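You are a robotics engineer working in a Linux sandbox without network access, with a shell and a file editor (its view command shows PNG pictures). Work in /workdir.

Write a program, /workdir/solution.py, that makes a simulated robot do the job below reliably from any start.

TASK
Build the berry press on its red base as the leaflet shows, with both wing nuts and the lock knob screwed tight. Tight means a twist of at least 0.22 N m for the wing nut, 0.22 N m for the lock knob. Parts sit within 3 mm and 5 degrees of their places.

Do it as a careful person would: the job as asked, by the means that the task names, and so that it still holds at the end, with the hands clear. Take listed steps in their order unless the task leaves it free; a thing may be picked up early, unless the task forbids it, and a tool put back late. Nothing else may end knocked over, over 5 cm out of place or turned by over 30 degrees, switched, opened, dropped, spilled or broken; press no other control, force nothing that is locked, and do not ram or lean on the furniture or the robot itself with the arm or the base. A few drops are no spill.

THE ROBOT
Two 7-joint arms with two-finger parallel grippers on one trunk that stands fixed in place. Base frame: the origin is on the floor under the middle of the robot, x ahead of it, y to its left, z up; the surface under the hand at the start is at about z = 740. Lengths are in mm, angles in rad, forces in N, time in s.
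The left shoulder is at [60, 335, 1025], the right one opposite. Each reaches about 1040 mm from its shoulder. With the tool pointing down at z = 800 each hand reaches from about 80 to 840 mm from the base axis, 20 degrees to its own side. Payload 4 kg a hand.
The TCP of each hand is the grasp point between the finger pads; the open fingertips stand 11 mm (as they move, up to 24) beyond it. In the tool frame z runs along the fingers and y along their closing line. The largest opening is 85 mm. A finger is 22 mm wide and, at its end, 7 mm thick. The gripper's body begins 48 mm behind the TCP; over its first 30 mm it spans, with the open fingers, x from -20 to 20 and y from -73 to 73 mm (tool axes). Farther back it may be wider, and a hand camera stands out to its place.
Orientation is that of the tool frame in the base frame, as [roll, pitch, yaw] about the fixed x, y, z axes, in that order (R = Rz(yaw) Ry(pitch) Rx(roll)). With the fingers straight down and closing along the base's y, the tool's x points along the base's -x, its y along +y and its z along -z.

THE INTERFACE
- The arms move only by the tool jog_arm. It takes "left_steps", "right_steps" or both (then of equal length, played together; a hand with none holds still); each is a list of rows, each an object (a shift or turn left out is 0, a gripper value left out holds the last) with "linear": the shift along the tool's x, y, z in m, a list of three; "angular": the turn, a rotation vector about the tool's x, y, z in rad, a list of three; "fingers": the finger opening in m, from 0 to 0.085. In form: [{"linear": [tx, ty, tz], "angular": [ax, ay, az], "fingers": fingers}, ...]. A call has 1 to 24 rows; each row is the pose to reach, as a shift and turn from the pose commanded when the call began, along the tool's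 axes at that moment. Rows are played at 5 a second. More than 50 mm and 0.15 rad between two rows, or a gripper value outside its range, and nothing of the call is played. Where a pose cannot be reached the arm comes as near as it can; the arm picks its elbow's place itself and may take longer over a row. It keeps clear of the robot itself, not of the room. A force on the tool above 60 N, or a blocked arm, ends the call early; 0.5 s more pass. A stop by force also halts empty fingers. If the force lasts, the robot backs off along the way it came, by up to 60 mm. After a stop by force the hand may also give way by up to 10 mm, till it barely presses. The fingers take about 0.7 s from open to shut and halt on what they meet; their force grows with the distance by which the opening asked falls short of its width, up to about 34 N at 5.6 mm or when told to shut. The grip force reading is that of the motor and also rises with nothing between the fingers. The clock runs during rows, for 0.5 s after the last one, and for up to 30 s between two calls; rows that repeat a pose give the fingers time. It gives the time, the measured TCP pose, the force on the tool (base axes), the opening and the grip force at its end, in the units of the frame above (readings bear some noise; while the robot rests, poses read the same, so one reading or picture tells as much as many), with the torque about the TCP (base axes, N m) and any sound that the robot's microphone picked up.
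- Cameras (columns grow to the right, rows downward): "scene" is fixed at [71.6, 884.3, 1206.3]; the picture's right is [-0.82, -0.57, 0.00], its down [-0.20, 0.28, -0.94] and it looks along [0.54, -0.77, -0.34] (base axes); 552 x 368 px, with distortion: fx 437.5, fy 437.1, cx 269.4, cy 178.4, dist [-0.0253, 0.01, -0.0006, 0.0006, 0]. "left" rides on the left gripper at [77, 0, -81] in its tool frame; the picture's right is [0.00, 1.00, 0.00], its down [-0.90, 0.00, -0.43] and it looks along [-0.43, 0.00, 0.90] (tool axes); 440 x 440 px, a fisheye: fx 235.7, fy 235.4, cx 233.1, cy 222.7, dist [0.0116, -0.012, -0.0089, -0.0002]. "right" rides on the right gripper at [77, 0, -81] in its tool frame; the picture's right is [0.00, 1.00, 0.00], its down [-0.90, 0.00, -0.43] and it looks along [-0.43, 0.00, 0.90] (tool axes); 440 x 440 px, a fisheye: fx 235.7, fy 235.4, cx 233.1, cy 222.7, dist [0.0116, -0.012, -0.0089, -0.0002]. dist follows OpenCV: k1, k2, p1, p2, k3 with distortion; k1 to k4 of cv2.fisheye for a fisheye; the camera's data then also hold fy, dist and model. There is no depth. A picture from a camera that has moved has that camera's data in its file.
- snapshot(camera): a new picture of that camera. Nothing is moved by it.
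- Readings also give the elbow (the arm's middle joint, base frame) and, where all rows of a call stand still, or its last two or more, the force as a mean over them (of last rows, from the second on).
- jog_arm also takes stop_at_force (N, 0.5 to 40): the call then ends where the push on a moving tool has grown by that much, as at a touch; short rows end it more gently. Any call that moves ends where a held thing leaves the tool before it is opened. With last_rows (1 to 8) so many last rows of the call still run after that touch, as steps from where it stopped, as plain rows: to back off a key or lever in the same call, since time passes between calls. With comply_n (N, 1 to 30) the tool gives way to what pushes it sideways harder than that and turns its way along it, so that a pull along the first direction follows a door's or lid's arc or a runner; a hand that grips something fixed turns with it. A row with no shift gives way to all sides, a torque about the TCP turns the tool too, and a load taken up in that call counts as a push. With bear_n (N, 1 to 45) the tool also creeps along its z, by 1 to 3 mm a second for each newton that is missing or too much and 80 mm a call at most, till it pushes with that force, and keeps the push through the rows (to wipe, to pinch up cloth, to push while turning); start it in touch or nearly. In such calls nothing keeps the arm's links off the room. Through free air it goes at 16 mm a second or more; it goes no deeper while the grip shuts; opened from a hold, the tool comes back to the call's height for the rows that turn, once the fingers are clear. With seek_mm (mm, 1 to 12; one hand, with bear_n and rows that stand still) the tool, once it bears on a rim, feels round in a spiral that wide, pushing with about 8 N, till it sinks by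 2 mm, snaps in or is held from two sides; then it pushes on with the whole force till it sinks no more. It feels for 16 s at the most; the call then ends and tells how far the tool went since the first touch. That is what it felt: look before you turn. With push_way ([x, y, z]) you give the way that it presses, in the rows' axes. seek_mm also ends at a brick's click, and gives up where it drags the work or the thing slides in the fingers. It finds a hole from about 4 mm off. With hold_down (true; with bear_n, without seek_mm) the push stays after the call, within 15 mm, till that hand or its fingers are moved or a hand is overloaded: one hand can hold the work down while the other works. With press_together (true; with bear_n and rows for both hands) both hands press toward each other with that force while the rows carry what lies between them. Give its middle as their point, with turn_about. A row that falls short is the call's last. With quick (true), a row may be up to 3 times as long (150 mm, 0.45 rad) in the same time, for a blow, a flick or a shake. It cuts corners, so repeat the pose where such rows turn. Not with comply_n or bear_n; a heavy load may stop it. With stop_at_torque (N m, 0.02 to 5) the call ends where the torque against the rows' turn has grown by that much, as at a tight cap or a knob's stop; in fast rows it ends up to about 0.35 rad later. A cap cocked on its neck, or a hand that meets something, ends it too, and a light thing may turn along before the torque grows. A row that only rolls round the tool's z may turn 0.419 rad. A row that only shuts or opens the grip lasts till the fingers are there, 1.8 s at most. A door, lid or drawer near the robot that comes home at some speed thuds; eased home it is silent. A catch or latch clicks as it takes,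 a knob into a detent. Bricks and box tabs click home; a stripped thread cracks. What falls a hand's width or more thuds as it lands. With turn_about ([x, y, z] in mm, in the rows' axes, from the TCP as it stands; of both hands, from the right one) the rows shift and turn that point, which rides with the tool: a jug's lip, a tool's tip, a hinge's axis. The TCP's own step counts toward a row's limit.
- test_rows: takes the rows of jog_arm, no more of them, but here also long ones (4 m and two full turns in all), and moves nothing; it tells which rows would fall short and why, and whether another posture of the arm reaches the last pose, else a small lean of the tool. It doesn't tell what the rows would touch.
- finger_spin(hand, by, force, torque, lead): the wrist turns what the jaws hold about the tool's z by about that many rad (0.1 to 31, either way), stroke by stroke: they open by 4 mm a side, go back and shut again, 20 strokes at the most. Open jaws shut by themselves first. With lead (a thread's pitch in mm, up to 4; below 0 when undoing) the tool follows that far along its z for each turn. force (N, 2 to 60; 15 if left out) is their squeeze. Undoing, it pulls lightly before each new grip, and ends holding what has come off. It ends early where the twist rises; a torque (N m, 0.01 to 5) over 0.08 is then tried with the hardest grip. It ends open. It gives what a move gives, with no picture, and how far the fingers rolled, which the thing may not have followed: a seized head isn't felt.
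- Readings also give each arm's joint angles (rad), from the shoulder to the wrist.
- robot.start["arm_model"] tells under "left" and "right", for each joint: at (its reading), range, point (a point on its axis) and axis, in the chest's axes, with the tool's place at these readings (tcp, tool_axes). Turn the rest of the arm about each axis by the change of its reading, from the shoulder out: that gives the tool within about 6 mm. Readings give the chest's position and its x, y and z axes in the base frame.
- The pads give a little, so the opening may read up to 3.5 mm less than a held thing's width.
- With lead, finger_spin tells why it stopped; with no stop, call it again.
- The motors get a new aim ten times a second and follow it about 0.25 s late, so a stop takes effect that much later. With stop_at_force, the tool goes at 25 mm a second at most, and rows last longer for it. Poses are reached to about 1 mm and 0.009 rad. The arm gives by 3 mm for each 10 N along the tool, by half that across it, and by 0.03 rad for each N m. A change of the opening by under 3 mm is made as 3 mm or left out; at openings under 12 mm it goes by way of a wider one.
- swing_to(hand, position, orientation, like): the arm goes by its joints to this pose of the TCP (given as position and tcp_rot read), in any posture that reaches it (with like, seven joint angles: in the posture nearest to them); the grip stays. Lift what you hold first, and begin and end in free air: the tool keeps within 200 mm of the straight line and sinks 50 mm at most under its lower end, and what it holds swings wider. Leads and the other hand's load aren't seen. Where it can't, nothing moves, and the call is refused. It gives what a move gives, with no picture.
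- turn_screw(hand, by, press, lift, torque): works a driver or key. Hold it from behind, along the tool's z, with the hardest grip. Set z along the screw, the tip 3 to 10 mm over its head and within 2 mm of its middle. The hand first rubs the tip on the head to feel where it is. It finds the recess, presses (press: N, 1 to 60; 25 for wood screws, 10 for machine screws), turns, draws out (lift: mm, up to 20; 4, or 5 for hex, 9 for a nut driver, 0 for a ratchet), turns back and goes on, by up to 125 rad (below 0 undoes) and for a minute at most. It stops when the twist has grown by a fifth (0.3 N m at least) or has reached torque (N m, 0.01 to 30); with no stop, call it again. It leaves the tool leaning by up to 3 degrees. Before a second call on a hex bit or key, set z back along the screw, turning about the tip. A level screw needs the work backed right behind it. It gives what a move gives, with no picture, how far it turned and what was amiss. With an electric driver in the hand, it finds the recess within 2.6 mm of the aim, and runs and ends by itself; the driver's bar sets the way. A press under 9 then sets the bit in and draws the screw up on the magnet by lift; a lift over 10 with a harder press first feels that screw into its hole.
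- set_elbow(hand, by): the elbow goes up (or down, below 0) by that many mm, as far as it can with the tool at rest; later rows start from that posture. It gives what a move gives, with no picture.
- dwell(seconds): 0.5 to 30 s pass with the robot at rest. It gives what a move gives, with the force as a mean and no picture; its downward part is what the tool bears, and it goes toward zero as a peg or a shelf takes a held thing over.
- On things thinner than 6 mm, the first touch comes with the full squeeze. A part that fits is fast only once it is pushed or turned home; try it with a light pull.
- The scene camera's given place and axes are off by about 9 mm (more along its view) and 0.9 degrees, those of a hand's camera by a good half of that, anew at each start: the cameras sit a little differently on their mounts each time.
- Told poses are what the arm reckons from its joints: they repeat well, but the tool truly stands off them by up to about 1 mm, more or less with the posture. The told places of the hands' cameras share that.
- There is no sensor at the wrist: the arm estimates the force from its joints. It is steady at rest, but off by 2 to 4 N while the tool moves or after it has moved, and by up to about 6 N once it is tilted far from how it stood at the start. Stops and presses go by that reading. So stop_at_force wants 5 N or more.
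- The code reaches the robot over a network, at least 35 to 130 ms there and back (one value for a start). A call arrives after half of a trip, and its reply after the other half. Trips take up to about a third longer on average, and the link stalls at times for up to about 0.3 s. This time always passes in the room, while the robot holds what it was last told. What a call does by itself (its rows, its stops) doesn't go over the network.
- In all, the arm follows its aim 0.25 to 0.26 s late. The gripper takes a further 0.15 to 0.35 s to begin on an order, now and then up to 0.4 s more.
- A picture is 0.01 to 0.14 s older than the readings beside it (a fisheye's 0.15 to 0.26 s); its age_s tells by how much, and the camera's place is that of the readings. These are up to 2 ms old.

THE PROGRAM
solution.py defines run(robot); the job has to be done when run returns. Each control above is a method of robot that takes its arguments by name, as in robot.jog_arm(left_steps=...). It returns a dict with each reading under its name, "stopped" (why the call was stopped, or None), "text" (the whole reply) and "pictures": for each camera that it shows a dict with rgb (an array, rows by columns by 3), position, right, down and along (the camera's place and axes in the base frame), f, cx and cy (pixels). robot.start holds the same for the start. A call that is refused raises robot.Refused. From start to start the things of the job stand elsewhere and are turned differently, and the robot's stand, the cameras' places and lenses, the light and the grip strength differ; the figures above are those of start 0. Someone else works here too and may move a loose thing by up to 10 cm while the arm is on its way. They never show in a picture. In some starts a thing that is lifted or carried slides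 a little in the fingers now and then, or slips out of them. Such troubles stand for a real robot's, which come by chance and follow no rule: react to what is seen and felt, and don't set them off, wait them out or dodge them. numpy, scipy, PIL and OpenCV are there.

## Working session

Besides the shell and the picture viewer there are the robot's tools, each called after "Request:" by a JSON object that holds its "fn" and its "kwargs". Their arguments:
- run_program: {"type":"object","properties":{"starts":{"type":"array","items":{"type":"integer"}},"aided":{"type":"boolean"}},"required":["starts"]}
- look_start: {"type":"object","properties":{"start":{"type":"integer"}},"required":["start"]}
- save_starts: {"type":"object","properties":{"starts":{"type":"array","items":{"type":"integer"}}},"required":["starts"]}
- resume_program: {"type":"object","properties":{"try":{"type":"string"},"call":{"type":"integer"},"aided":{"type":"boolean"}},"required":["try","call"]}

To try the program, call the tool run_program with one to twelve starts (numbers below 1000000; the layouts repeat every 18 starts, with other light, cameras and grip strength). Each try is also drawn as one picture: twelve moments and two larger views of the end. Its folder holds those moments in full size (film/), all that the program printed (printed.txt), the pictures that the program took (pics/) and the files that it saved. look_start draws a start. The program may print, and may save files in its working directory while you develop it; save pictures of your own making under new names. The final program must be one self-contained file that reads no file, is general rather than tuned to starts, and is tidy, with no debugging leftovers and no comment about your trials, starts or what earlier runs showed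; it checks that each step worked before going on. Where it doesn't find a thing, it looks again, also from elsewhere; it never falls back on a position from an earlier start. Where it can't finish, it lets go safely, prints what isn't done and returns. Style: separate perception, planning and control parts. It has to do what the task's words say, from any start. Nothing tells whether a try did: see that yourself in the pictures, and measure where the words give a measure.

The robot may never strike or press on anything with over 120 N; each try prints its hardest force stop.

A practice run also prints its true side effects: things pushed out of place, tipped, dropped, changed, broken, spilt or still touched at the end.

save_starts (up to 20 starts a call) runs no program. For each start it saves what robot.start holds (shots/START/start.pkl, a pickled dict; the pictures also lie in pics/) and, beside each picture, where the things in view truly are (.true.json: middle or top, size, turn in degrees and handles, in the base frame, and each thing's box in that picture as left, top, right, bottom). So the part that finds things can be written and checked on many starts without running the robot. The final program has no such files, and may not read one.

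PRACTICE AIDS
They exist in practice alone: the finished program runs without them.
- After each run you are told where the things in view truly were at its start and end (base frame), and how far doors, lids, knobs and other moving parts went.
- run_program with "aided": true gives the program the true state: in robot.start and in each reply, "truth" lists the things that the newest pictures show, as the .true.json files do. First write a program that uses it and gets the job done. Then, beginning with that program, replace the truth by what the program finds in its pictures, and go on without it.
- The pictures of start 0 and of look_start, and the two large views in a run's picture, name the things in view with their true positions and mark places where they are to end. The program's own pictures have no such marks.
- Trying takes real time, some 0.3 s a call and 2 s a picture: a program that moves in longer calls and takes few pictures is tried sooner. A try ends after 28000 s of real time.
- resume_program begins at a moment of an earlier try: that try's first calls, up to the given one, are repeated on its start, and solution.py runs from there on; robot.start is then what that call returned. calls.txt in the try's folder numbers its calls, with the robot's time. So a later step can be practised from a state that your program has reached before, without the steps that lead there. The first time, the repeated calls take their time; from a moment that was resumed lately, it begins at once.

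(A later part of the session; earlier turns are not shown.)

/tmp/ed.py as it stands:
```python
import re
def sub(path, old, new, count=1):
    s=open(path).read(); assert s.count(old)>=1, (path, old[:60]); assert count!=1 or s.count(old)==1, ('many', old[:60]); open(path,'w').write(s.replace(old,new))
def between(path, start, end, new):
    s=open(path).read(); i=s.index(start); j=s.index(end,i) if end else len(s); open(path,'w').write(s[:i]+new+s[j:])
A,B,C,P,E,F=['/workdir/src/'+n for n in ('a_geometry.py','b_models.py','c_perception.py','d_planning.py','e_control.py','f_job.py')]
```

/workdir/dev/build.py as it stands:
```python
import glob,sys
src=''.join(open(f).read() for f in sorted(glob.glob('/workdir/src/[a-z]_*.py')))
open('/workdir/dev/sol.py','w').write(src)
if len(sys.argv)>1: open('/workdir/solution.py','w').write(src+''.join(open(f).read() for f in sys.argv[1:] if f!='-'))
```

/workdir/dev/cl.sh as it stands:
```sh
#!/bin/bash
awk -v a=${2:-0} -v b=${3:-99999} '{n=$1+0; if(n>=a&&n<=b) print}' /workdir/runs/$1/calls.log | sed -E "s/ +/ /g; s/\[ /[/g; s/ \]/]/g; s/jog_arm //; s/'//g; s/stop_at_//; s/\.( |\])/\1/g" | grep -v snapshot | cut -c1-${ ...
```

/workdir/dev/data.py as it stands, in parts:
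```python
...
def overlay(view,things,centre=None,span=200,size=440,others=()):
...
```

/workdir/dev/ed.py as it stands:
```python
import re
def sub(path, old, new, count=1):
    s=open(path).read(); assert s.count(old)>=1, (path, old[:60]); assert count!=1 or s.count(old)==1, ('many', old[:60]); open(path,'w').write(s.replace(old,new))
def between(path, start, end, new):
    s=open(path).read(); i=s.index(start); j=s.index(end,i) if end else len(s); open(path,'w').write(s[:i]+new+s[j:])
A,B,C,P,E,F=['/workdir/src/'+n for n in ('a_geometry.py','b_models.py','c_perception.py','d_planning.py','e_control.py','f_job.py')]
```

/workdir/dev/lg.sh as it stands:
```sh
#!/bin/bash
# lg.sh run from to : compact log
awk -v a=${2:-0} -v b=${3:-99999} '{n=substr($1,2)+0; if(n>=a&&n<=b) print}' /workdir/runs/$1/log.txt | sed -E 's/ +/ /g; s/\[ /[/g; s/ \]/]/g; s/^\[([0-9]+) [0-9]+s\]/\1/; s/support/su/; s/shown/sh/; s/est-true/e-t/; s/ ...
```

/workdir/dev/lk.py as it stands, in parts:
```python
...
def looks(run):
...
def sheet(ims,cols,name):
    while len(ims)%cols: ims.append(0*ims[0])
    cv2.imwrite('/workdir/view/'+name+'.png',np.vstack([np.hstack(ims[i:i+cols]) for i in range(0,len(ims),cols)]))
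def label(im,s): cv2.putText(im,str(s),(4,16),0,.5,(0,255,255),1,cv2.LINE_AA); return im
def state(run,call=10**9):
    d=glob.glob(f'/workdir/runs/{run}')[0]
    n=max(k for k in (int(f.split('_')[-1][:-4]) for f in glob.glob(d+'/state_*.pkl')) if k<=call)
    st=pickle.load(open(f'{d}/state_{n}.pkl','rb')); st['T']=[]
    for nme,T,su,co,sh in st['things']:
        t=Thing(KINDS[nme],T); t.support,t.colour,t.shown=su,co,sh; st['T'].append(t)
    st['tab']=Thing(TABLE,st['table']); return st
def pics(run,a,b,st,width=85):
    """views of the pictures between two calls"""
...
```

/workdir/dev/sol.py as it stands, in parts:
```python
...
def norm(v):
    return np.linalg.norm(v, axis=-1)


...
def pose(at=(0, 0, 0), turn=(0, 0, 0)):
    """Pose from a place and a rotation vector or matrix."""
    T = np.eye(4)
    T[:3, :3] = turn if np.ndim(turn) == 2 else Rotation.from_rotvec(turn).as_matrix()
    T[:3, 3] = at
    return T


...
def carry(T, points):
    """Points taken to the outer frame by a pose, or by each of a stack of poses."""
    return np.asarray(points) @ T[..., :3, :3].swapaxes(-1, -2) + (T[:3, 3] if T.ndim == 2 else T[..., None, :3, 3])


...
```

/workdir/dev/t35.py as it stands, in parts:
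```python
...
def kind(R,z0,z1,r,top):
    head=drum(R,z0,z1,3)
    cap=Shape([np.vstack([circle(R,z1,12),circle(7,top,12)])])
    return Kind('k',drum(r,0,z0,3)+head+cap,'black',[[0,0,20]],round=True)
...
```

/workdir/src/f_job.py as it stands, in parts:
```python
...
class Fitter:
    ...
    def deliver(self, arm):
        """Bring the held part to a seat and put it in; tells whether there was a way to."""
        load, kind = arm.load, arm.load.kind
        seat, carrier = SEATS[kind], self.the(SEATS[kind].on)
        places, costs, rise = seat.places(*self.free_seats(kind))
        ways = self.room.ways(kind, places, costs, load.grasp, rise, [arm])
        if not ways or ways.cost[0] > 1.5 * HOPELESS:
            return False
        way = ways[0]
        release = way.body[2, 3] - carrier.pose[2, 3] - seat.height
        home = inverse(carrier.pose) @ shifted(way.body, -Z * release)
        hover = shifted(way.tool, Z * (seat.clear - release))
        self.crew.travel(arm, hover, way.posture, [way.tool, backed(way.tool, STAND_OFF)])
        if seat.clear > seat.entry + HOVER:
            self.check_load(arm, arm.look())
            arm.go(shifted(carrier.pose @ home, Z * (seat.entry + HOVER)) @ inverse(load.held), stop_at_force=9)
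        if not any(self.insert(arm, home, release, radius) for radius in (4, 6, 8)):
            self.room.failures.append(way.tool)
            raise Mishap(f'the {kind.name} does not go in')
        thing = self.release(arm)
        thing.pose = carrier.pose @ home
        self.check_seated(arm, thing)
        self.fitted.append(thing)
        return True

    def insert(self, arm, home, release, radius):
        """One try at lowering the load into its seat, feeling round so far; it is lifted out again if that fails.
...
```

```bash
cd /workdir; c(){ echo "-- $1"; dev/cl.sh 017_start$1 $2 $3 200 | grep -v dwell; }; c 3018 82 84; c 3018 312 316; c 3018 578 586; c 3019 169 177; c 3019 267 271; c 3020 450 454; c 3022 188 195; c 3027 77 80; c 3034 937 945; c 3034 972 988; c 3036 511 514; c 3037 285 289; c 3040 255 262
```

```text
-- 3018
82 161.8 l 1 p[794.5 387 814.4] F[-0.5 0.5 -0.9] M[-0.15, -0.1, -0.05] w50.2/0.0 q7 0.546 
83 163.8 {force: 12} l 1 p[807.6 383.5 800.4] F[-0.6 -0.9 0.5] M[0.23, -0.19, 0.02] w50.2/0.1 q7 0.55 stopped in row 1 (left hand): the force on the tool changed by as much as was asked; the commanded
84 165.3 {force: 20} l 3 p[799.8 386.6 818.8] F[0.5 -0.4 -1.7] M[0.02, -0.14, -0.03] w50.2/0.1 q7 0.55 
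-- 3018
312 531.8 l 1 p[572.2 485.8 802.3] F[-1.2 0.1 1.4] M[-0.21, 0.01, -0.03] w50.2/0.0 q7 -1.176 
313 533.9 {force: 12} l 1 p[591.5 500.2 774.8] F[-0.9 -1.7 7.6] M[0.1, 0.18, -0.01] w50.2/0.2 q7 -1.176 
314 535.4 {force: 12} l 3 p[593.8 500.7 767.9] F[0.6 -0.9 4.8] M[-0.03, 0.18, -0.18] w50.2/0.0 q7 -1.176 stopped in row 3 (left hand): the force on the tool changed by as much as was asked; the comman
315 537.2 l 2 p[592 501.8 767.1] F[0.4 -0.7 1.8] M[-0.05, 0.08, -0.07] w0.0/22.1 q7 -1.175 
316 539.0 l 2 p[592.3 501.6 767.5] F[0.1 -0.3 1.9] M[-0.02, 0.04, -0.12] w50.5/0.0 q7 -1.175 
-- 3018
578 939.4 l 1 p[742.9 -55.4 913.8] F[-0.5 -0.8 0.8] M[0.17, -0.06, 0.02] w46.9/0.2 q7 -0.117 
579 941.6 {force: 12} l 1 p[755.2 -63.7 877.1] F[-1.5 -1.2 1.5] M[0.26, -0.18, 0.16] w46.9/0.0 q7 -0.106 
580 942.6 {force: 12} l 2 p[758.4 -64 872.5] F[-0.1 -0.5 1.2] M[0.2, 0.07, 0.08] w46.9/0.2 q7 -0.105 
581 944.2 l 2 p[758.3 -64.1 872.4] F[0.1 -0.6 1.1] M[0.19, 0.12, 0.14] w31.7/31.0 q7 -0.103 
582 945.2 l 2 p[758.3 -64.1 872.4] F[0.1 -0.6 1.1] M[0.2, 0.12, 0.13] w31.7/30.9 q7 -0.103 
583 946.7 {force: 25} l 4 p[758.3 -63.9 886.9] F[-0.9 -0.9 -3] M[0.04, -0.13, 0.14] w31.7/30.4 q7 -0.094 
584 947.7 l 2 p[758.2 -64.4 935.7] F[-1.6 -0.4 -0.9] M[0.19, -0.24, 0.05] w0.0/22.2 q7 -0.066 stopped in row 2 (left hand): the held thing left the tool; the commanded pose is now the measured one
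-- 3019
169 292.8 r 1 p[425.7 184.9 806] F[3.2 -1.2 1.4] M[0.24, 0.5, 0.18] w49.5/0.2 q7 1.145 
170 295.0 {force: 12} r 1 p[420.9 203.2 772.6] F[0.3 -1.1 1.6] M[0.26, 0.09, -0.02] w49.5/0.0 q7 1.127 
171 296.2 {force: 12} r 3 p[420.2 205.5 767.5] F[2.3 -1.7 2.5] M[0.17, 0.35, 0.08] w49.5/0.0 q7 1.134 
172 297.8 r 2 p[420.3 205.5 767.5] F[2.3 -1.5 2.6] M[0.14, 0.35, 0.08] w36.0/37.1 q7 1.134 
173 298.8 r 2 p[420.3 205.5 767.5] F[2.2 -1.6 2.5] M[0.17, 0.35, 0.06] w36.0/37.8 q7 1.134 
174 300.1 {force: 25} r 4 p[420.5 205 782.6] F[2 -0.1 1] M[0.14, 0.28, -0.18] w36.0/0.0 q7 1.124 
175 300.7 r 2 p[420.6 205.4 789.3] F[1.9 0.3 0.8] M[0.11, 0.37, -0.12] w0.0/30.1 q7 1.121 stopped in row 1 (right hand): the held thing left the tool; the commanded pose is now the measured one
-- 3019
267 442.7 l 1 p[608.7 517 801.9] F[-0.5 -1.4 -1.1] M[0.06, -0.08, 0.29] w49.5/0.0 q7 1.988 
268 444.8 {force: 12} l 1 p[624.4 499.2 771.6] F[0.4 -0.6 0.4] M[0.02, 0.07, 0.13] w49.5/0.1 q7 2.011 
269 446.0 {force: 12} l 3 p[627.2 496.4 766.7] F[0.4 -0.4 0.4] M[0.01, 0.02, 0.16] w49.5/0.1 q7 1.998 
270 448.0 l 2 p[627.5 496.5 767] F[0.5 -0.1 -0.1] M[-0.06, 0.04, 0.08] w0.0/29.9 q7 1.997 
271 449.8 l 2 p[627.5 496.5 767] F[0.4 -0.2 -0.1] M[-0.04, 0.04, 0.1] w50.5/0.1 q7 1.997 
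-- 3020
450 690.4 l 1 p[487 150.8 822.5] F[0.5 2 0.9] M[-0.29, -0.11, 0.06] w30.7/0.1 q7 0.286 
451 692.5 {force: 12} l 1 p[491.3 146.7 785.3] F[0.3 0.2 0.5] M[-0.11, 0.07, 0.21] w30.7/0.1 q7 0.291 
452 693.7 {force: 12} l 3 p[493.7 146.7 779.3] F[-0.9 -0.4 1.5] M[-0.09, -0.12, 0.14] w30.7/0.0 q7 0.295 
453 695.3 l 2 p[494.1 145.7 779.2] F[-0.4 0.6 0.2] M[-0.2, 0.04, -0.02] w0.0/25.7 q7 0.3 
454 696.9 l 2 p[494.1 145.6 779.3] F[-0.5 0.6 0.3] M[-0.2, 0.02, -0.02] w30.7/0.1 q7 0.3 
-- 3022
188 303.4 l 1 p[192.7 609.4 792.1] F[-0.5 -0.7 1.1] M[0.26, 0.05, 0.26] w49.6/0.1 q7 2.56 
189 305.5 {force: 12} l 1 p[202.3 580.5 768.3] F[0 -0.7 1.2] M[0.1, 0.15, 0.21] w49.6/0.0 q7 2.552 
190 306.7 {force: 12} l 3 p[203.7 576.2 764.7] F[-1.9 -0.3 0.4] M[-0.06, -0.13, 0.39] w49.6/0.0 q7 2.552 
191 308.6 l 2 p[203.8 576.2 764.7] F[-1.5 -0.4 0.5] M[-0.01, -0.09, 0.34] w36.0/40.0 q7 2.55 
192 309.5 l 2 p[203.8 576.2 764.7] F[-1.5 -0.4 0.5] M[-0.02, -0.08, 0.33] w36.0/40.6 q7 2.55 
193 310.9 {force: 25} l 4 p[203.3 575.7 779.6] F[-1.9 0.3 -0.7] M[0.01, -0.19, 0.19] w24.9/0.1 q7 2.543 stopped in row 4 (left hand): the held thing left the tool; the commanded pose is now the measur
-- 3027
77 136.2 l 20 p[750.2 97.5 1024.3] F[2.9 -0.8 1.9] M[0.09, 0.6, -0.06] w50.0/0.0 q7 0.305 
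78 141.5 l 20 p[191.9 545.7 1094.9] F[0.9 -0.5 -0.6] M[0.0, 0.24, 0.2] w50.0/0.0 q7 0.942 
79 146.7 r 19 p[723.9 -50.1 836.1] F[-0.7 -2.2 1.4] M[0.33, 0.0, 0.01] w50.4/0.0 q7 -0.483 
80 151.5 r 13 p[720.4 -49.5 869.3] F[0.6 -1.1 -0.8] M[0.2, 0.1, 0.03] w50.4/0.0 q7 0.991 
-- 3034
937 1507.2 r 1 p[563.4 -671.6 817.3] F[0.8 -0.1 -0.3] M[-0.06, 0.12, 0.16] w37.5/0.1 q7 -2.611 
938 1509.4 {force: 12} r 1 p[561.4 -672.6 776.4] F[0.9 1.7 -1.3] M[-0.34, 0.25, 0.27] w37.5/0.1 q7 -2.641 
939 1510.7 {force: 12} r 2 p[563 -672.5 771.6] F[0.3 -1.2 -0.5] M[0.04, 0.23, 0.26] w37.5/0.0 q7 -2.639 
940 1512.0 r 2 p[561.9 -671.9 771.9] F[0.7 -1.1 -1.1] M[0.1, 0.27, 0.21] w22.7/20.1 q7 -2.639 
941 1513.0 r 2 p[561.9 -671.9 771.9] F[0.8 -1.3 -0.8] M[0.1, 0.29, 0.2] w22.7/19.6 q7 -2.639 
942 1514.5 {force: 25} r 4 p[562.1 -672.2 786.8] F[2.6 0.3 -4] M[-0.1, 0.39, 0.15] w22.7/19.3 q7 -2.63 
943 1515.5 r 2 p[562.8 -671.6 834.8] F[-0.1 0 -1.1] M[-0.13, 0.07, -0.03] w0.0/16.2 q7 -2.606 stopped in row 2 (right hand): the held thing left the tool; the commanded pose is now the measured one
-- 3034
972 1570.6 r 19 p[404.1 -499.9 1016.3] F[-0.3 -0.3 -0.8] M[-0.1, 0.14, -0.04] w8.9/20.0 q7 -2.049 
976 1573.9 r 1 p[405.7 -502.1 1011.8] F[0.9 -0.9 -1.3] M[-0.15, 0.09, -0.01] w8.9/19.6 q7 -2.058 
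977 1575.9 {force: 10} r 7 p[406.3 -501.1 998.6] F[-0.3 -3.6 -2.1] M[-0.03, 0.15, 0.28] w8.9/20.5 q7 -2.026 
978 1576.8 {force: 10} r 1 p[405.6 -502 993.9] F[-0.5 -1.2 -2.1] M[0.08, 0.07, 0.13] w8.9/20.1 q7 -2.019 
982 1580.7 r 2 p[405.5 -501.9 994.1] F[-0.9 -1.2 -1.6] M[0.1, 0.0, 0.07] w18.1/0.2 q7 -2.019 
983 1582.3 {force: 15} r 4 p[389.1 -519.5 994.5] F[-0.3 -0.2 -1.3] M[0.03, 0.02, -0.07] w18.1/0.0 q7 -2.04 
984 1583.3 r 2 p[353.9 -557.1 994.5] F[0.5 -1.6 -1.8] M[0.08, -0.02, 0.08] w18.1/0.0 q7 -2.094 
988 1589.1 r 13 p[355.2 -479.3 1100.8] F[0.6 -1.7 0.8] M[0.18, 0.21, 0.06] w85.3/0.1 q7 -2.131 
-- 3036
511 811.9 l 1 p[503.6 134.6 924] F[-0.5 0.8 -0.3] M[-0.11, 0.05, 0.1] w17.1/0.0 q7 -0.105 
512 814.1 {force: 12} l 1 p[510.2 131.7 887.8] F[-1 1.1 4.1] M[-0.08, 0.11, -0.07] w17.1/0.0 q7 -0.112 
513 815.9 {force: 12} l 3 p[513.7 128.6 887.8] F[-0.8 0.4 3.4] M[0.08, 0.09, -0.1] w13.3/0.1 q7 -0.124 stopped in row 3 (left hand): the force on the tool changed by as much as was asked; the commande
514 817.3 {force: 20} l 3 p[510.2 131.4 906.6] F[-1.3 0.6 0.4] M[0.18, -0.15, -0.15] w17.1/0.0 q7 -0.112 
-- 3037
285 434.0 l 1 p[565.9 390.3 811.6] F[2.1 -0.5 0.4] M[-0.06, 0.26, -0.04] w50.1/0.1 q7 0.44 
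286 436.1 {force: 12} l 1 p[557.4 389.8 771.6] F[0.6 -0.6 2.3] M[0.03, -0.03, 0.12] w50.1/0.1 q7 0.466 
287 437.2 {force: 12} l 2 p[558.3 389.6 767] F[0.6 0 1.5] M[-0.17, -0.08, 0.11] w50.1/0.1 q7 0.468 
288 438.7 l 2 p[557.9 389.7 766.7] F[0.1 -0.2 1.3] M[-0.09, -0.09, 0.06] w0.0/26.1 q7 0.468 
289 440.3 l 2 p[557.9 389.7 766.7] F[0.1 -0.2 1.2] M[-0.08, -0.11, 0.07] w50.4/0.0 q7 0.468 
-- 3040
255 405.9 l 1 p[444.2 874.9 805.9] F[1.4 -1.3 1.2] M[0.18, -0.01, -0.11] w49.9/0.0 q7 -0.113 
256 408.1 {force: 12} l 1 p[451.6 892.4 772.9] F[0.1 -1.3 0.3] M[-0.01, 0.01, -0.18] w49.9/0.1 q7 -0.103 
257 409.3 {force: 12} l 3 p[452.9 894.7 767.3] F[0.9 -1.3 1.6] M[-0.05, 0.13, -0.06] w49.9/0.0 q7 -0.099 
258 411.2 l 2 p[453.1 894.6 767.4] F[1 -1.5 1.7] M[-0.02, 0.15, -0.05] w35.9/29.8 q7 -0.099 
259 412.1 l 2 p[453.1 894.6 767.4] F[0.8 -1.5 1.8] M[-0.04, 0.14, -0.05] w35.9/30.2 q7 -0.099 
260 414.0 {force: 25} l 4 p[453.2 894.7 782.8] F[0.6 -2.8 0.4] M[0.2, -0.11, 0.01] w0.0/17.8 q7 -0.101 stopped in row 4 (left hand): the held thing left the tool; the commanded pose is now the measure
```

```bash
cd /workdir; python3 - <<'EOF'
import sys; sys.path.insert(0,'/workdir/dev')
from ed import *
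sub(F,"release = way.body[2, 3] - carrier.pose[2, 3] - seat.height","release = (carry(way.body, kind.middle) - carry(carrier.pose, kind.middle))[2] - seat.height")
EOF
dev/lg.sh 017_start3018 94 102 | head -5; dev/lg.sh 017_start3018 0 999 | grep FETCH | head -12;  dev/lg.sh 017_start3036 524 532; python3 dev/build.py; cat > /tmp/q9.py <<'EOF'
import sys; sys.path.insert(0,'/workdir/dev')
from lk import *
ims=[]
run='017_start3018'; L=[L for L in looks(run) if L['call']==81][0]; at=np.array([819,377,751.]); ims.append(label(overlay(L['view'],[t for t in L['things'] if norm(t.middle-at)<140],at,260,400,),81))
st=state(run,81)
for v in pics(run,84,94,st)[:3]: ims.append(label(overlay(v,[],at,300,400),v.n))
sheet(ims,4,'b')
EOF
python3 /tmp/q9.py
```

```text
94 missing {}
94 FETCH stave at [789.7 350.7 771.9] left tilt 28 w 36 cost 0.9 direct True moves 2 [0 0 3]
98 confirm moved 0.2 turn 0.2 e-t [-0.3 -0.5 -0] tilt 101/79 yaw -171/-170
49 FETCH stave at [712 212.5 746] left tilt 0 w 36 cost 0.7 direct None moves 8 [-14 28 8]
77 FETCH stave at [819.2 376.7 750.9] left tilt 25 w 36 cost 1.8 direct True moves 2 [0 0 3]
94 FETCH stave at [789.7 350.7 771.9] left tilt 28 w 36 cost 0.9 direct True moves 2 [0 0 3]
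134 FETCH stave at [819 376.8 751.3] left tilt 15 w 36 cost 2.1 direct True moves 2 [0 0 3]
170 FETCH stave at [526 614.4 746] left tilt 30 w 36 cost 2.2 direct True moves 2 [0 0 3]
205 FETCH stave at [491 237.1 746] left tilt 20 w 36 cost 4.2 direct True moves 2 [0 0 3]
239 FETCH stave at [671.9 495.5 752] left tilt 11 w 36 cost 4.9 direct False moves 2 [0 0 3]
266 FETCH stave at [494.1 619.6 797.5] left tilt 10 w 12 cost 0.0 direct True moves 2 [0 0 3]
306 FETCH stave at [637.9 535 746] left tilt 38 w 36 cost 3.3 direct True moves 2 [0 0 3]
327 FETCH stave at [588.5 562.8 746] left tilt 38 w 36 cost 3.6 direct True moves 2 [0 0 3]
362 FETCH stave at [780.1 482.9 751.1] left tilt 54 w 36 cost 5.2 direct False moves 2 [0 0 3]
389 FETCH stave at [519.9 594.2 797.5] left tilt 30 w 12 cost 1.0 direct True moves 2 [0 0 3]
524 missing {}
524 FETCH sleeve at [506.5 177 802.5] left tilt 12 w 4.6 cost -0.4 direct True moves 2 [0 0 3]
528 confirm moved 0.8 turn 0.0 e-t [-0 0.5 0.5] tilt 0/0 yaw 8/119
```

View /workdir/view/b.png

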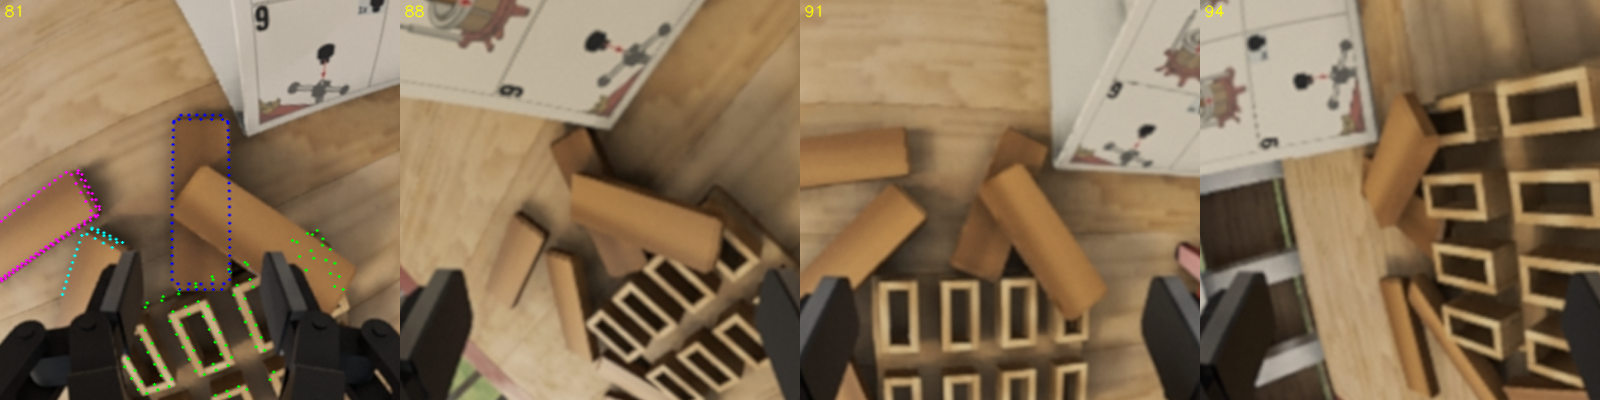

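```bash
cd /workdir; ls; ls dev; wc -l src/*; ls runs | tail -15; cat dev/build.py; cat dev/wrap.py; cat dev/all.sh
```

```text
dev
pics
runs
shots
solution.py
src
start0
view
all.sh
ba.pkl
ba.py
ba2.py
base.py
build.py
cache_mount0.pkl
cache_mount1.pkl
cache_mount10.pkl
cache_mount11.pkl
cache_mount12.pkl
cache_mount14.pkl
cache_mount15.pkl
cache_mount16.pkl
cache_mount17.pkl
cache_mount2.pkl
cache_mount3.pkl
cache_mount5.pkl
cache_mount6.pkl
cache_mount7.pkl
cache_mount8.pkl
cache_mount9.pkl
cache_world0.pkl
cache_world1.pkl
cache_world10.pkl
cache_world11.pkl
cache_world12.pkl
cache_world14.pkl
cache_world15.pkl
cache_world16.pkl
cache_world17.pkl
cache_world2.pkl
cache_world3.pkl
cache_world5.pkl
cache_world6.pkl
cache_world7.pkl
cache_world8.pkl
cache_world9.pkl
cal0.py
calib.py
cam.py
cl.sh
collect.py
d1.py
d2.py
d3.py
data.py
dry.py
ed.py
elbow.py
exp1.py
exp2.py
exp_common.py
grip.pkl
gripfit.py
h.sh
h0.py
h1.py
h2.py
hv.py
k1.py
k2.py
lg.sh
lk.py
ls.py
m2.py
m3.py
m_base.py
m_rest.py
meas.py
multi.py
plan.py
r1.py
r2.py
r3.py
r4.py
r5.py
r6.py
r7.py
s1.py
sheet.py
sol.py
src_v1
t1.py
t10.py
t11.py
t2.py
t20.py
t21.py
t22.py
t23.py
t3.py
t30.py
t31.py
t32.py
t33.py
t34.py
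t35.py
t36.py
t37.py
t4.py
t40.py
t41.py
t42.py
t43.py
t44.py
t45.py
t5.py
t6.py
t7.py
t8.py
t9.py
tablefind.py
v1.py
v2.py
v3.py
v4.py
v5.py
v6.py
v7.py
v8.py
wrap.py
x1.py
x2.py
x3.py
x4.py
x5.py
   240 src/a_geometry.py
   197 src/b_models.py
   651 src/c_perception.py
   778 src/d_planning.py
   259 src/e_control.py
   496 src/f_job.py
  2621 total
016_start2011
016_start3009
016_start3013
017_start3018
017_start3019
017_start3020
017_start3021
017_start3022
017_start3023
017_start3027
017_start3034
017_start3036
017_start3037
017_start3039
017_start3040
import glob,sys
src=''.join(open(f).read() for f in sorted(glob.glob('/workdir/src/[a-z]_*.py')))
open('/workdir/dev/sol.py','w').write(src)
if len(sys.argv)>1: open('/workdir/solution.py','w').write(src+''.join(open(f).read() for f in sys.argv[1:] if f!='-'))


# ---------------- dev wrapper (never in the final program) ----------------
import os, pickle, time, traceback, warnings, glob
warnings.simplefilter('ignore')
np.set_printoptions(suppress=True, precision=1, linewidth=250)
START = int(os.getcwd().split('start')[1].split('_')[0]) if 'start' in os.getcwd() else -1
KINDS = {k.name: k for k in [*STOCK, LEAFLET, TABLE]}
NAMES = {'base':'base','stave':'stave','hoop':'hoop','sleeve':'sleeve','plunger':'plunger','crossbar':'crossbar','nut':'wing nut','handle':'handle','knob':'lock knob','rack':'rack','rest':'rest'}
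class D: n = 0; t = 0; truth = []; job = None; looks = []; depth = 0; resume = None; all_truth = {}; t0 = time.process_time()
def log(*a):
    with open('log.txt', 'a') as f: print(f'[{D.n} {D.t:.0f}s]', *a, file=f)
def tilt(T): return round(np.degrees(np.arccos(np.clip(-T[2, 2], -1, 1))))
def vs(thing):
    c = [t for t in D.truth if NAMES.get(t['name'].split()[-1]) == thing.kind.name]
    if not c: return 'no truth'
    t = min(c, key=lambda t: norm(t['centre'] - thing.middle))
    yaw = np.degrees(np.arctan2(thing.pose[1, 0], thing.pose[0, 0]))
    return f"est-true {thing.middle - t['centre']} tilt {np.degrees(np.arccos(np.clip(thing.pose[2,2],-1,1))):.0f}/{t['tilt']} yaw {yaw:.0f}/{t['yaw']:.0f}"
class Proxy:
    def __init__(s, robot): s.r = robot; s.Refused = robot.Refused; s.start = robot.start
    def __getattr__(s, name):
        def call(**kw):
            reply = getattr(s.r, name)(**kw)
            D.n += 1; D.t = reply.get('time_s', D.t); D.reply = reply
            if reply.get('truth'): D.truth = reply['truth']
            side = kw.get('hand') or ('left' if 'left_steps' in kw else 'right' if 'right_steps' in kw else None)
            with open('calls.log', 'a') as f:
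                opts = {k: (np.round(v, 2).tolist() if not isinstance(v, (str, bool)) else v) for k, v in kw.items() if 'steps' not in k and k not in ('like', 'orientation')}
                more = ''
                if side:
                    g = lambda k: np.array(reply[f'{side}_{k}'])
                    more = f"{side[0]} {len(kw.get(side + '_steps', []))} p{g('position')} F{g('contact_force')} M{g('moment').tolist()} w{g('gripper_width')}/{g('grasp_force')} q7 {g('joint angles')[6]}"
                print(D.n, f'{D.t:.1f}', name, opts or '', more, (reply.get('stopped') or '')[:110], file=f)
            return reply
        return call
def things_state(things): return [(t.kind.name, t.pose.copy(), t.support, t.colour, t.shown) for t in things]
def save_state(job, name):
    st = dict(call=D.n, start={k: v for k, v in job.arms[0].robot.start.items() if k != 'truth'}, table=job.room.table.pose, things=things_state(job.room.things),
              fitted=[job.room.things.index(t) for t in job.fitted if t in job.room.things], tight=[job.room.things.index(t) for t in job.tight], views=[t.views[:3] if t not in job.fitted else [] for t in job.room.things],
              arms=[(a.mount, a.gain, a.parked, None, a.load and (a.load.kind.name, a.load.held, a.load.width, a.load.opening)) for a in job.arms])
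    st['views'] = [[v.__dict__ for v in vs_] for vs_ in st['views']]
    pickle.dump(st, open(f'state_{D.n}.pkl', 'wb')); log('STATE', name, f'cpu {time.process_time() - D.t0:.0f}')
def load_state(robot, st):
    now = robot.start; robot.start = st['start']; job = Job(robot); D.n = st['call']
    job.room.table.pose = st['table']
    for (n, T, su, co, sh), views in zip(st['things'], st['views']):
        t = Thing(KINDS[n], T); t.support, t.colour, t.shown = su, co, sh; job.room.things.append(t)
        for d in views: v = View.__new__(View); v.__dict__.update(d); v.margin = 0.; t.views.append(v)
    job.fitted.extend(job.room.things[k] for k in st['fitted']); job.tight.extend(job.room.things[k] for k in st['tight'])
    for a, (m, g, p, aim, load) in zip(job.arms, st['arms']):
        a.mount, a.gain, a.parked = m, g, p
        a.load = load and Load(KINDS[load[0]], *load[1:]); a.rest()
    return job
def after(cls, name, say):
    old = getattr(cls, name)
    def new(*a, **k):
        r = old(*a, **k); m = say(r, *a, **k)
        if m: log(m)
        return r
    setattr(cls, name, new)
def before(cls, name, say):
    old = getattr(cls, name)
    def new(*a, **k):
        m = say(*a, **k)
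        if m: log(m)
        return old(*a, **k)
    setattr(cls, name, new)
def keep_look(view, arm):
    arm.rest()
    d = {k: v for k, v in view.__dict__.items()}
    d['rgb'] = cv2.imencode('.png', view.rgb)[1]
    pickle.dump(dict(call=D.n, view=d, side=arm.side, tool=arm.pose, things=things_state(D.job.room.things), truth=D.truth,
                     load=arm.load and (arm.load.kind.name, arm.load.held, arm.load.width)), open('looks.pkl', 'ab'))
after(Arm, 'look', keep_look)
before(Mishap, '__init__', lambda s, m: 'MISHAP ' + m)
before(Job, 'fetch', lambda s, p: f'FETCH {p.thing.kind.name} at {p.thing.middle} {p.arm.side} tilt {tilt(p.tool)} w {p.width} cost {p.cost:.1f} direct {getattr(p, "direct", None)} moves {len(p.moves)} {(p.moves[-1] @ p.tool - p.tool)[:3, 3]}')
after(Job, 'confirm', lambda r, s, arm, t: f' confirm moved {norm(carry(r, t.middle) - t.middle):.1f} turn {np.degrees(norm(turn_between(np.eye(4), r))):.1f} {vs(t)}')
_fih = fit_in_hand
def fit_in_hand(kind, T, tool, *a, **k):
    t = _fih(kind, T, tool, *a, **k)
    log(f' in hand support {t.support:.2f} shown {t.shown:.2f} moved {(t.middle - carry(T, kind.middle)) @ tool[:3, :3]} turn {np.degrees(turn_between(T, t.pose)) @ tool[:3, :3]} {vs(t)}'); return t
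_fst = fit_standing
def fit_standing(kind, T, *a):
    t = _fst(kind, T, *a); log(f' press support {t.support:.2f} shown {t.shown:.2f} moved {t.middle - carry(T, kind.middle)} {vs(t)}'); return t
_fot = fit_on_thread
def fit_on_thread(kind, T, *a):
    t = _fot(kind, T, *a); log(f' on thread score {t.score:.2f} shown {t.shown:.2f} moved {t.middle - carry(T, kind.middle)} {vs(t)}'); return t
_wr = Job.wrench
def _wrench(arm, o):
    n = D.n; r = _wr(arm, o); log(f' WRENCH {r} calls {D.n - n} {vs([t for t in D.job.fitted if t.kind is NUT][-1])}'); return r
Job.wrench = staticmethod(_wrench)
before(Job, 'find_on_thread', lambda s, arm, t, top, doubt: f' turns {s.turns[t]:.1f}' + ' DOUBT' * int(doubt))
def _cap(s, *a, **k):
    if D.t > 3600: raise Stuck('dev time cap')
before(Job, 'advance', _cap)
before(Room, 'way_to_the_open', lambda s, arm, w: f'TO THE OPEN {arm.side} {arm.posture}')
after(Room, 'hemmed_in', lambda r, s, t, b: r and f'HEMMED {t.kind.name} {t.middle}')
before(Job, 'release', lambda s, arm, *a: f' release at {arm.carried.middle} tool tilt {tilt(arm.pose)} F {arm.force}')
before(Job, 'set_down', lambda s, arm, *a: 'SET DOWN')
before(Lookout, 'search_near', lambda s, spot, *a: f'SEARCH NEAR {spot}')
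before(Lookout, 'search_everywhere', lambda s, kind: f'SEARCH EVERYWHERE {kind.name}')
after(Lookout, 'search', lambda r, s, *a: f' missing { {k.name: n for k, n in s.missing.items()} }')
_fos = fit_on_seat
def fit_on_seat(kind, T, views, others):
    t = _fos(kind, T, views, others); log(f' on seat support {t.support:.2f} shown {t.shown:.2f} views {len(views)} misfit {misfit(kind, t.pose, T):.2f} moved {t.middle - carry(T, kind.middle)} {vs(t)}'); return t
before(Job, 'shove', lambda s, p: f'SHOVE {p.thing.kind.name} at {p.thing.middle} {p.arm.side} tilt {tilt(p.tool)} slide {p.moves[-1][:3, 3]} to {carry(p.end, p.thing.kind.middle)}')
after(Room, 'best_twist', lambda p, *a: f'TWIST {p and (p.arm.side, tilt(p.tool), p.posture)}')
after(Arm, 'seek', lambda r, s, radius: f' SEEK {radius} {(s.stopped or "")[30:60]}')
after(Job, 'fit', lambda r, s, kind: save_state(s, kind.name))
after(Lookout, 'first_survey', lambda r, s: save_state(D.job, 'survey'))
def plan(job): job.build()
def summary():
    L = open('log.txt').read().splitlines()
    print(' | '.join((l.split('] ', 1)[1].replace('MISHAP ', '').replace('the ', '').strip()[:34] if 'left the tool' not in l else 'SLIP') for l in L if 'MISHAP' in l or ' turns' in l or 'DROP' in l)[:500], f'| {D.t:.0f}s')
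def run(robot):
    cv2.setNumThreads(1)
    robot = Proxy(robot)
    try:
        if D.resume:
            job = D.job = load_state(robot, pickle.load(open(D.resume, 'rb')))
            Lookout.first_survey = lambda s: None
        else:
            job = D.job = Job(robot)
        plan(job)
        job.withdraw()
    except Stuck as e:
        log('STUCK', e); print('STUCK', e); job.withdraw()
    except Exception:
        log(traceback.format_exc()); print('CRASH', traceback.format_exc()[-300:])
    log(f'END cpu {time.process_time() - D.t0:.0f}'); summary()
#!/bin/bash
# run a per-layout script on all surveys in two processes
export OMP_NUM_THREADS=1 OPENBLAS_NUM_THREADS=1; cd /workdir/dev; python3 build.py
python3 $1 0 1 2 3 5 6 7 8 > /tmp/a 2>&1 & python3 $1 9 10 11 12 14 15 16 17 >/tmp/b 2>&1; wait; cat /tmp/a /tmp/b
```

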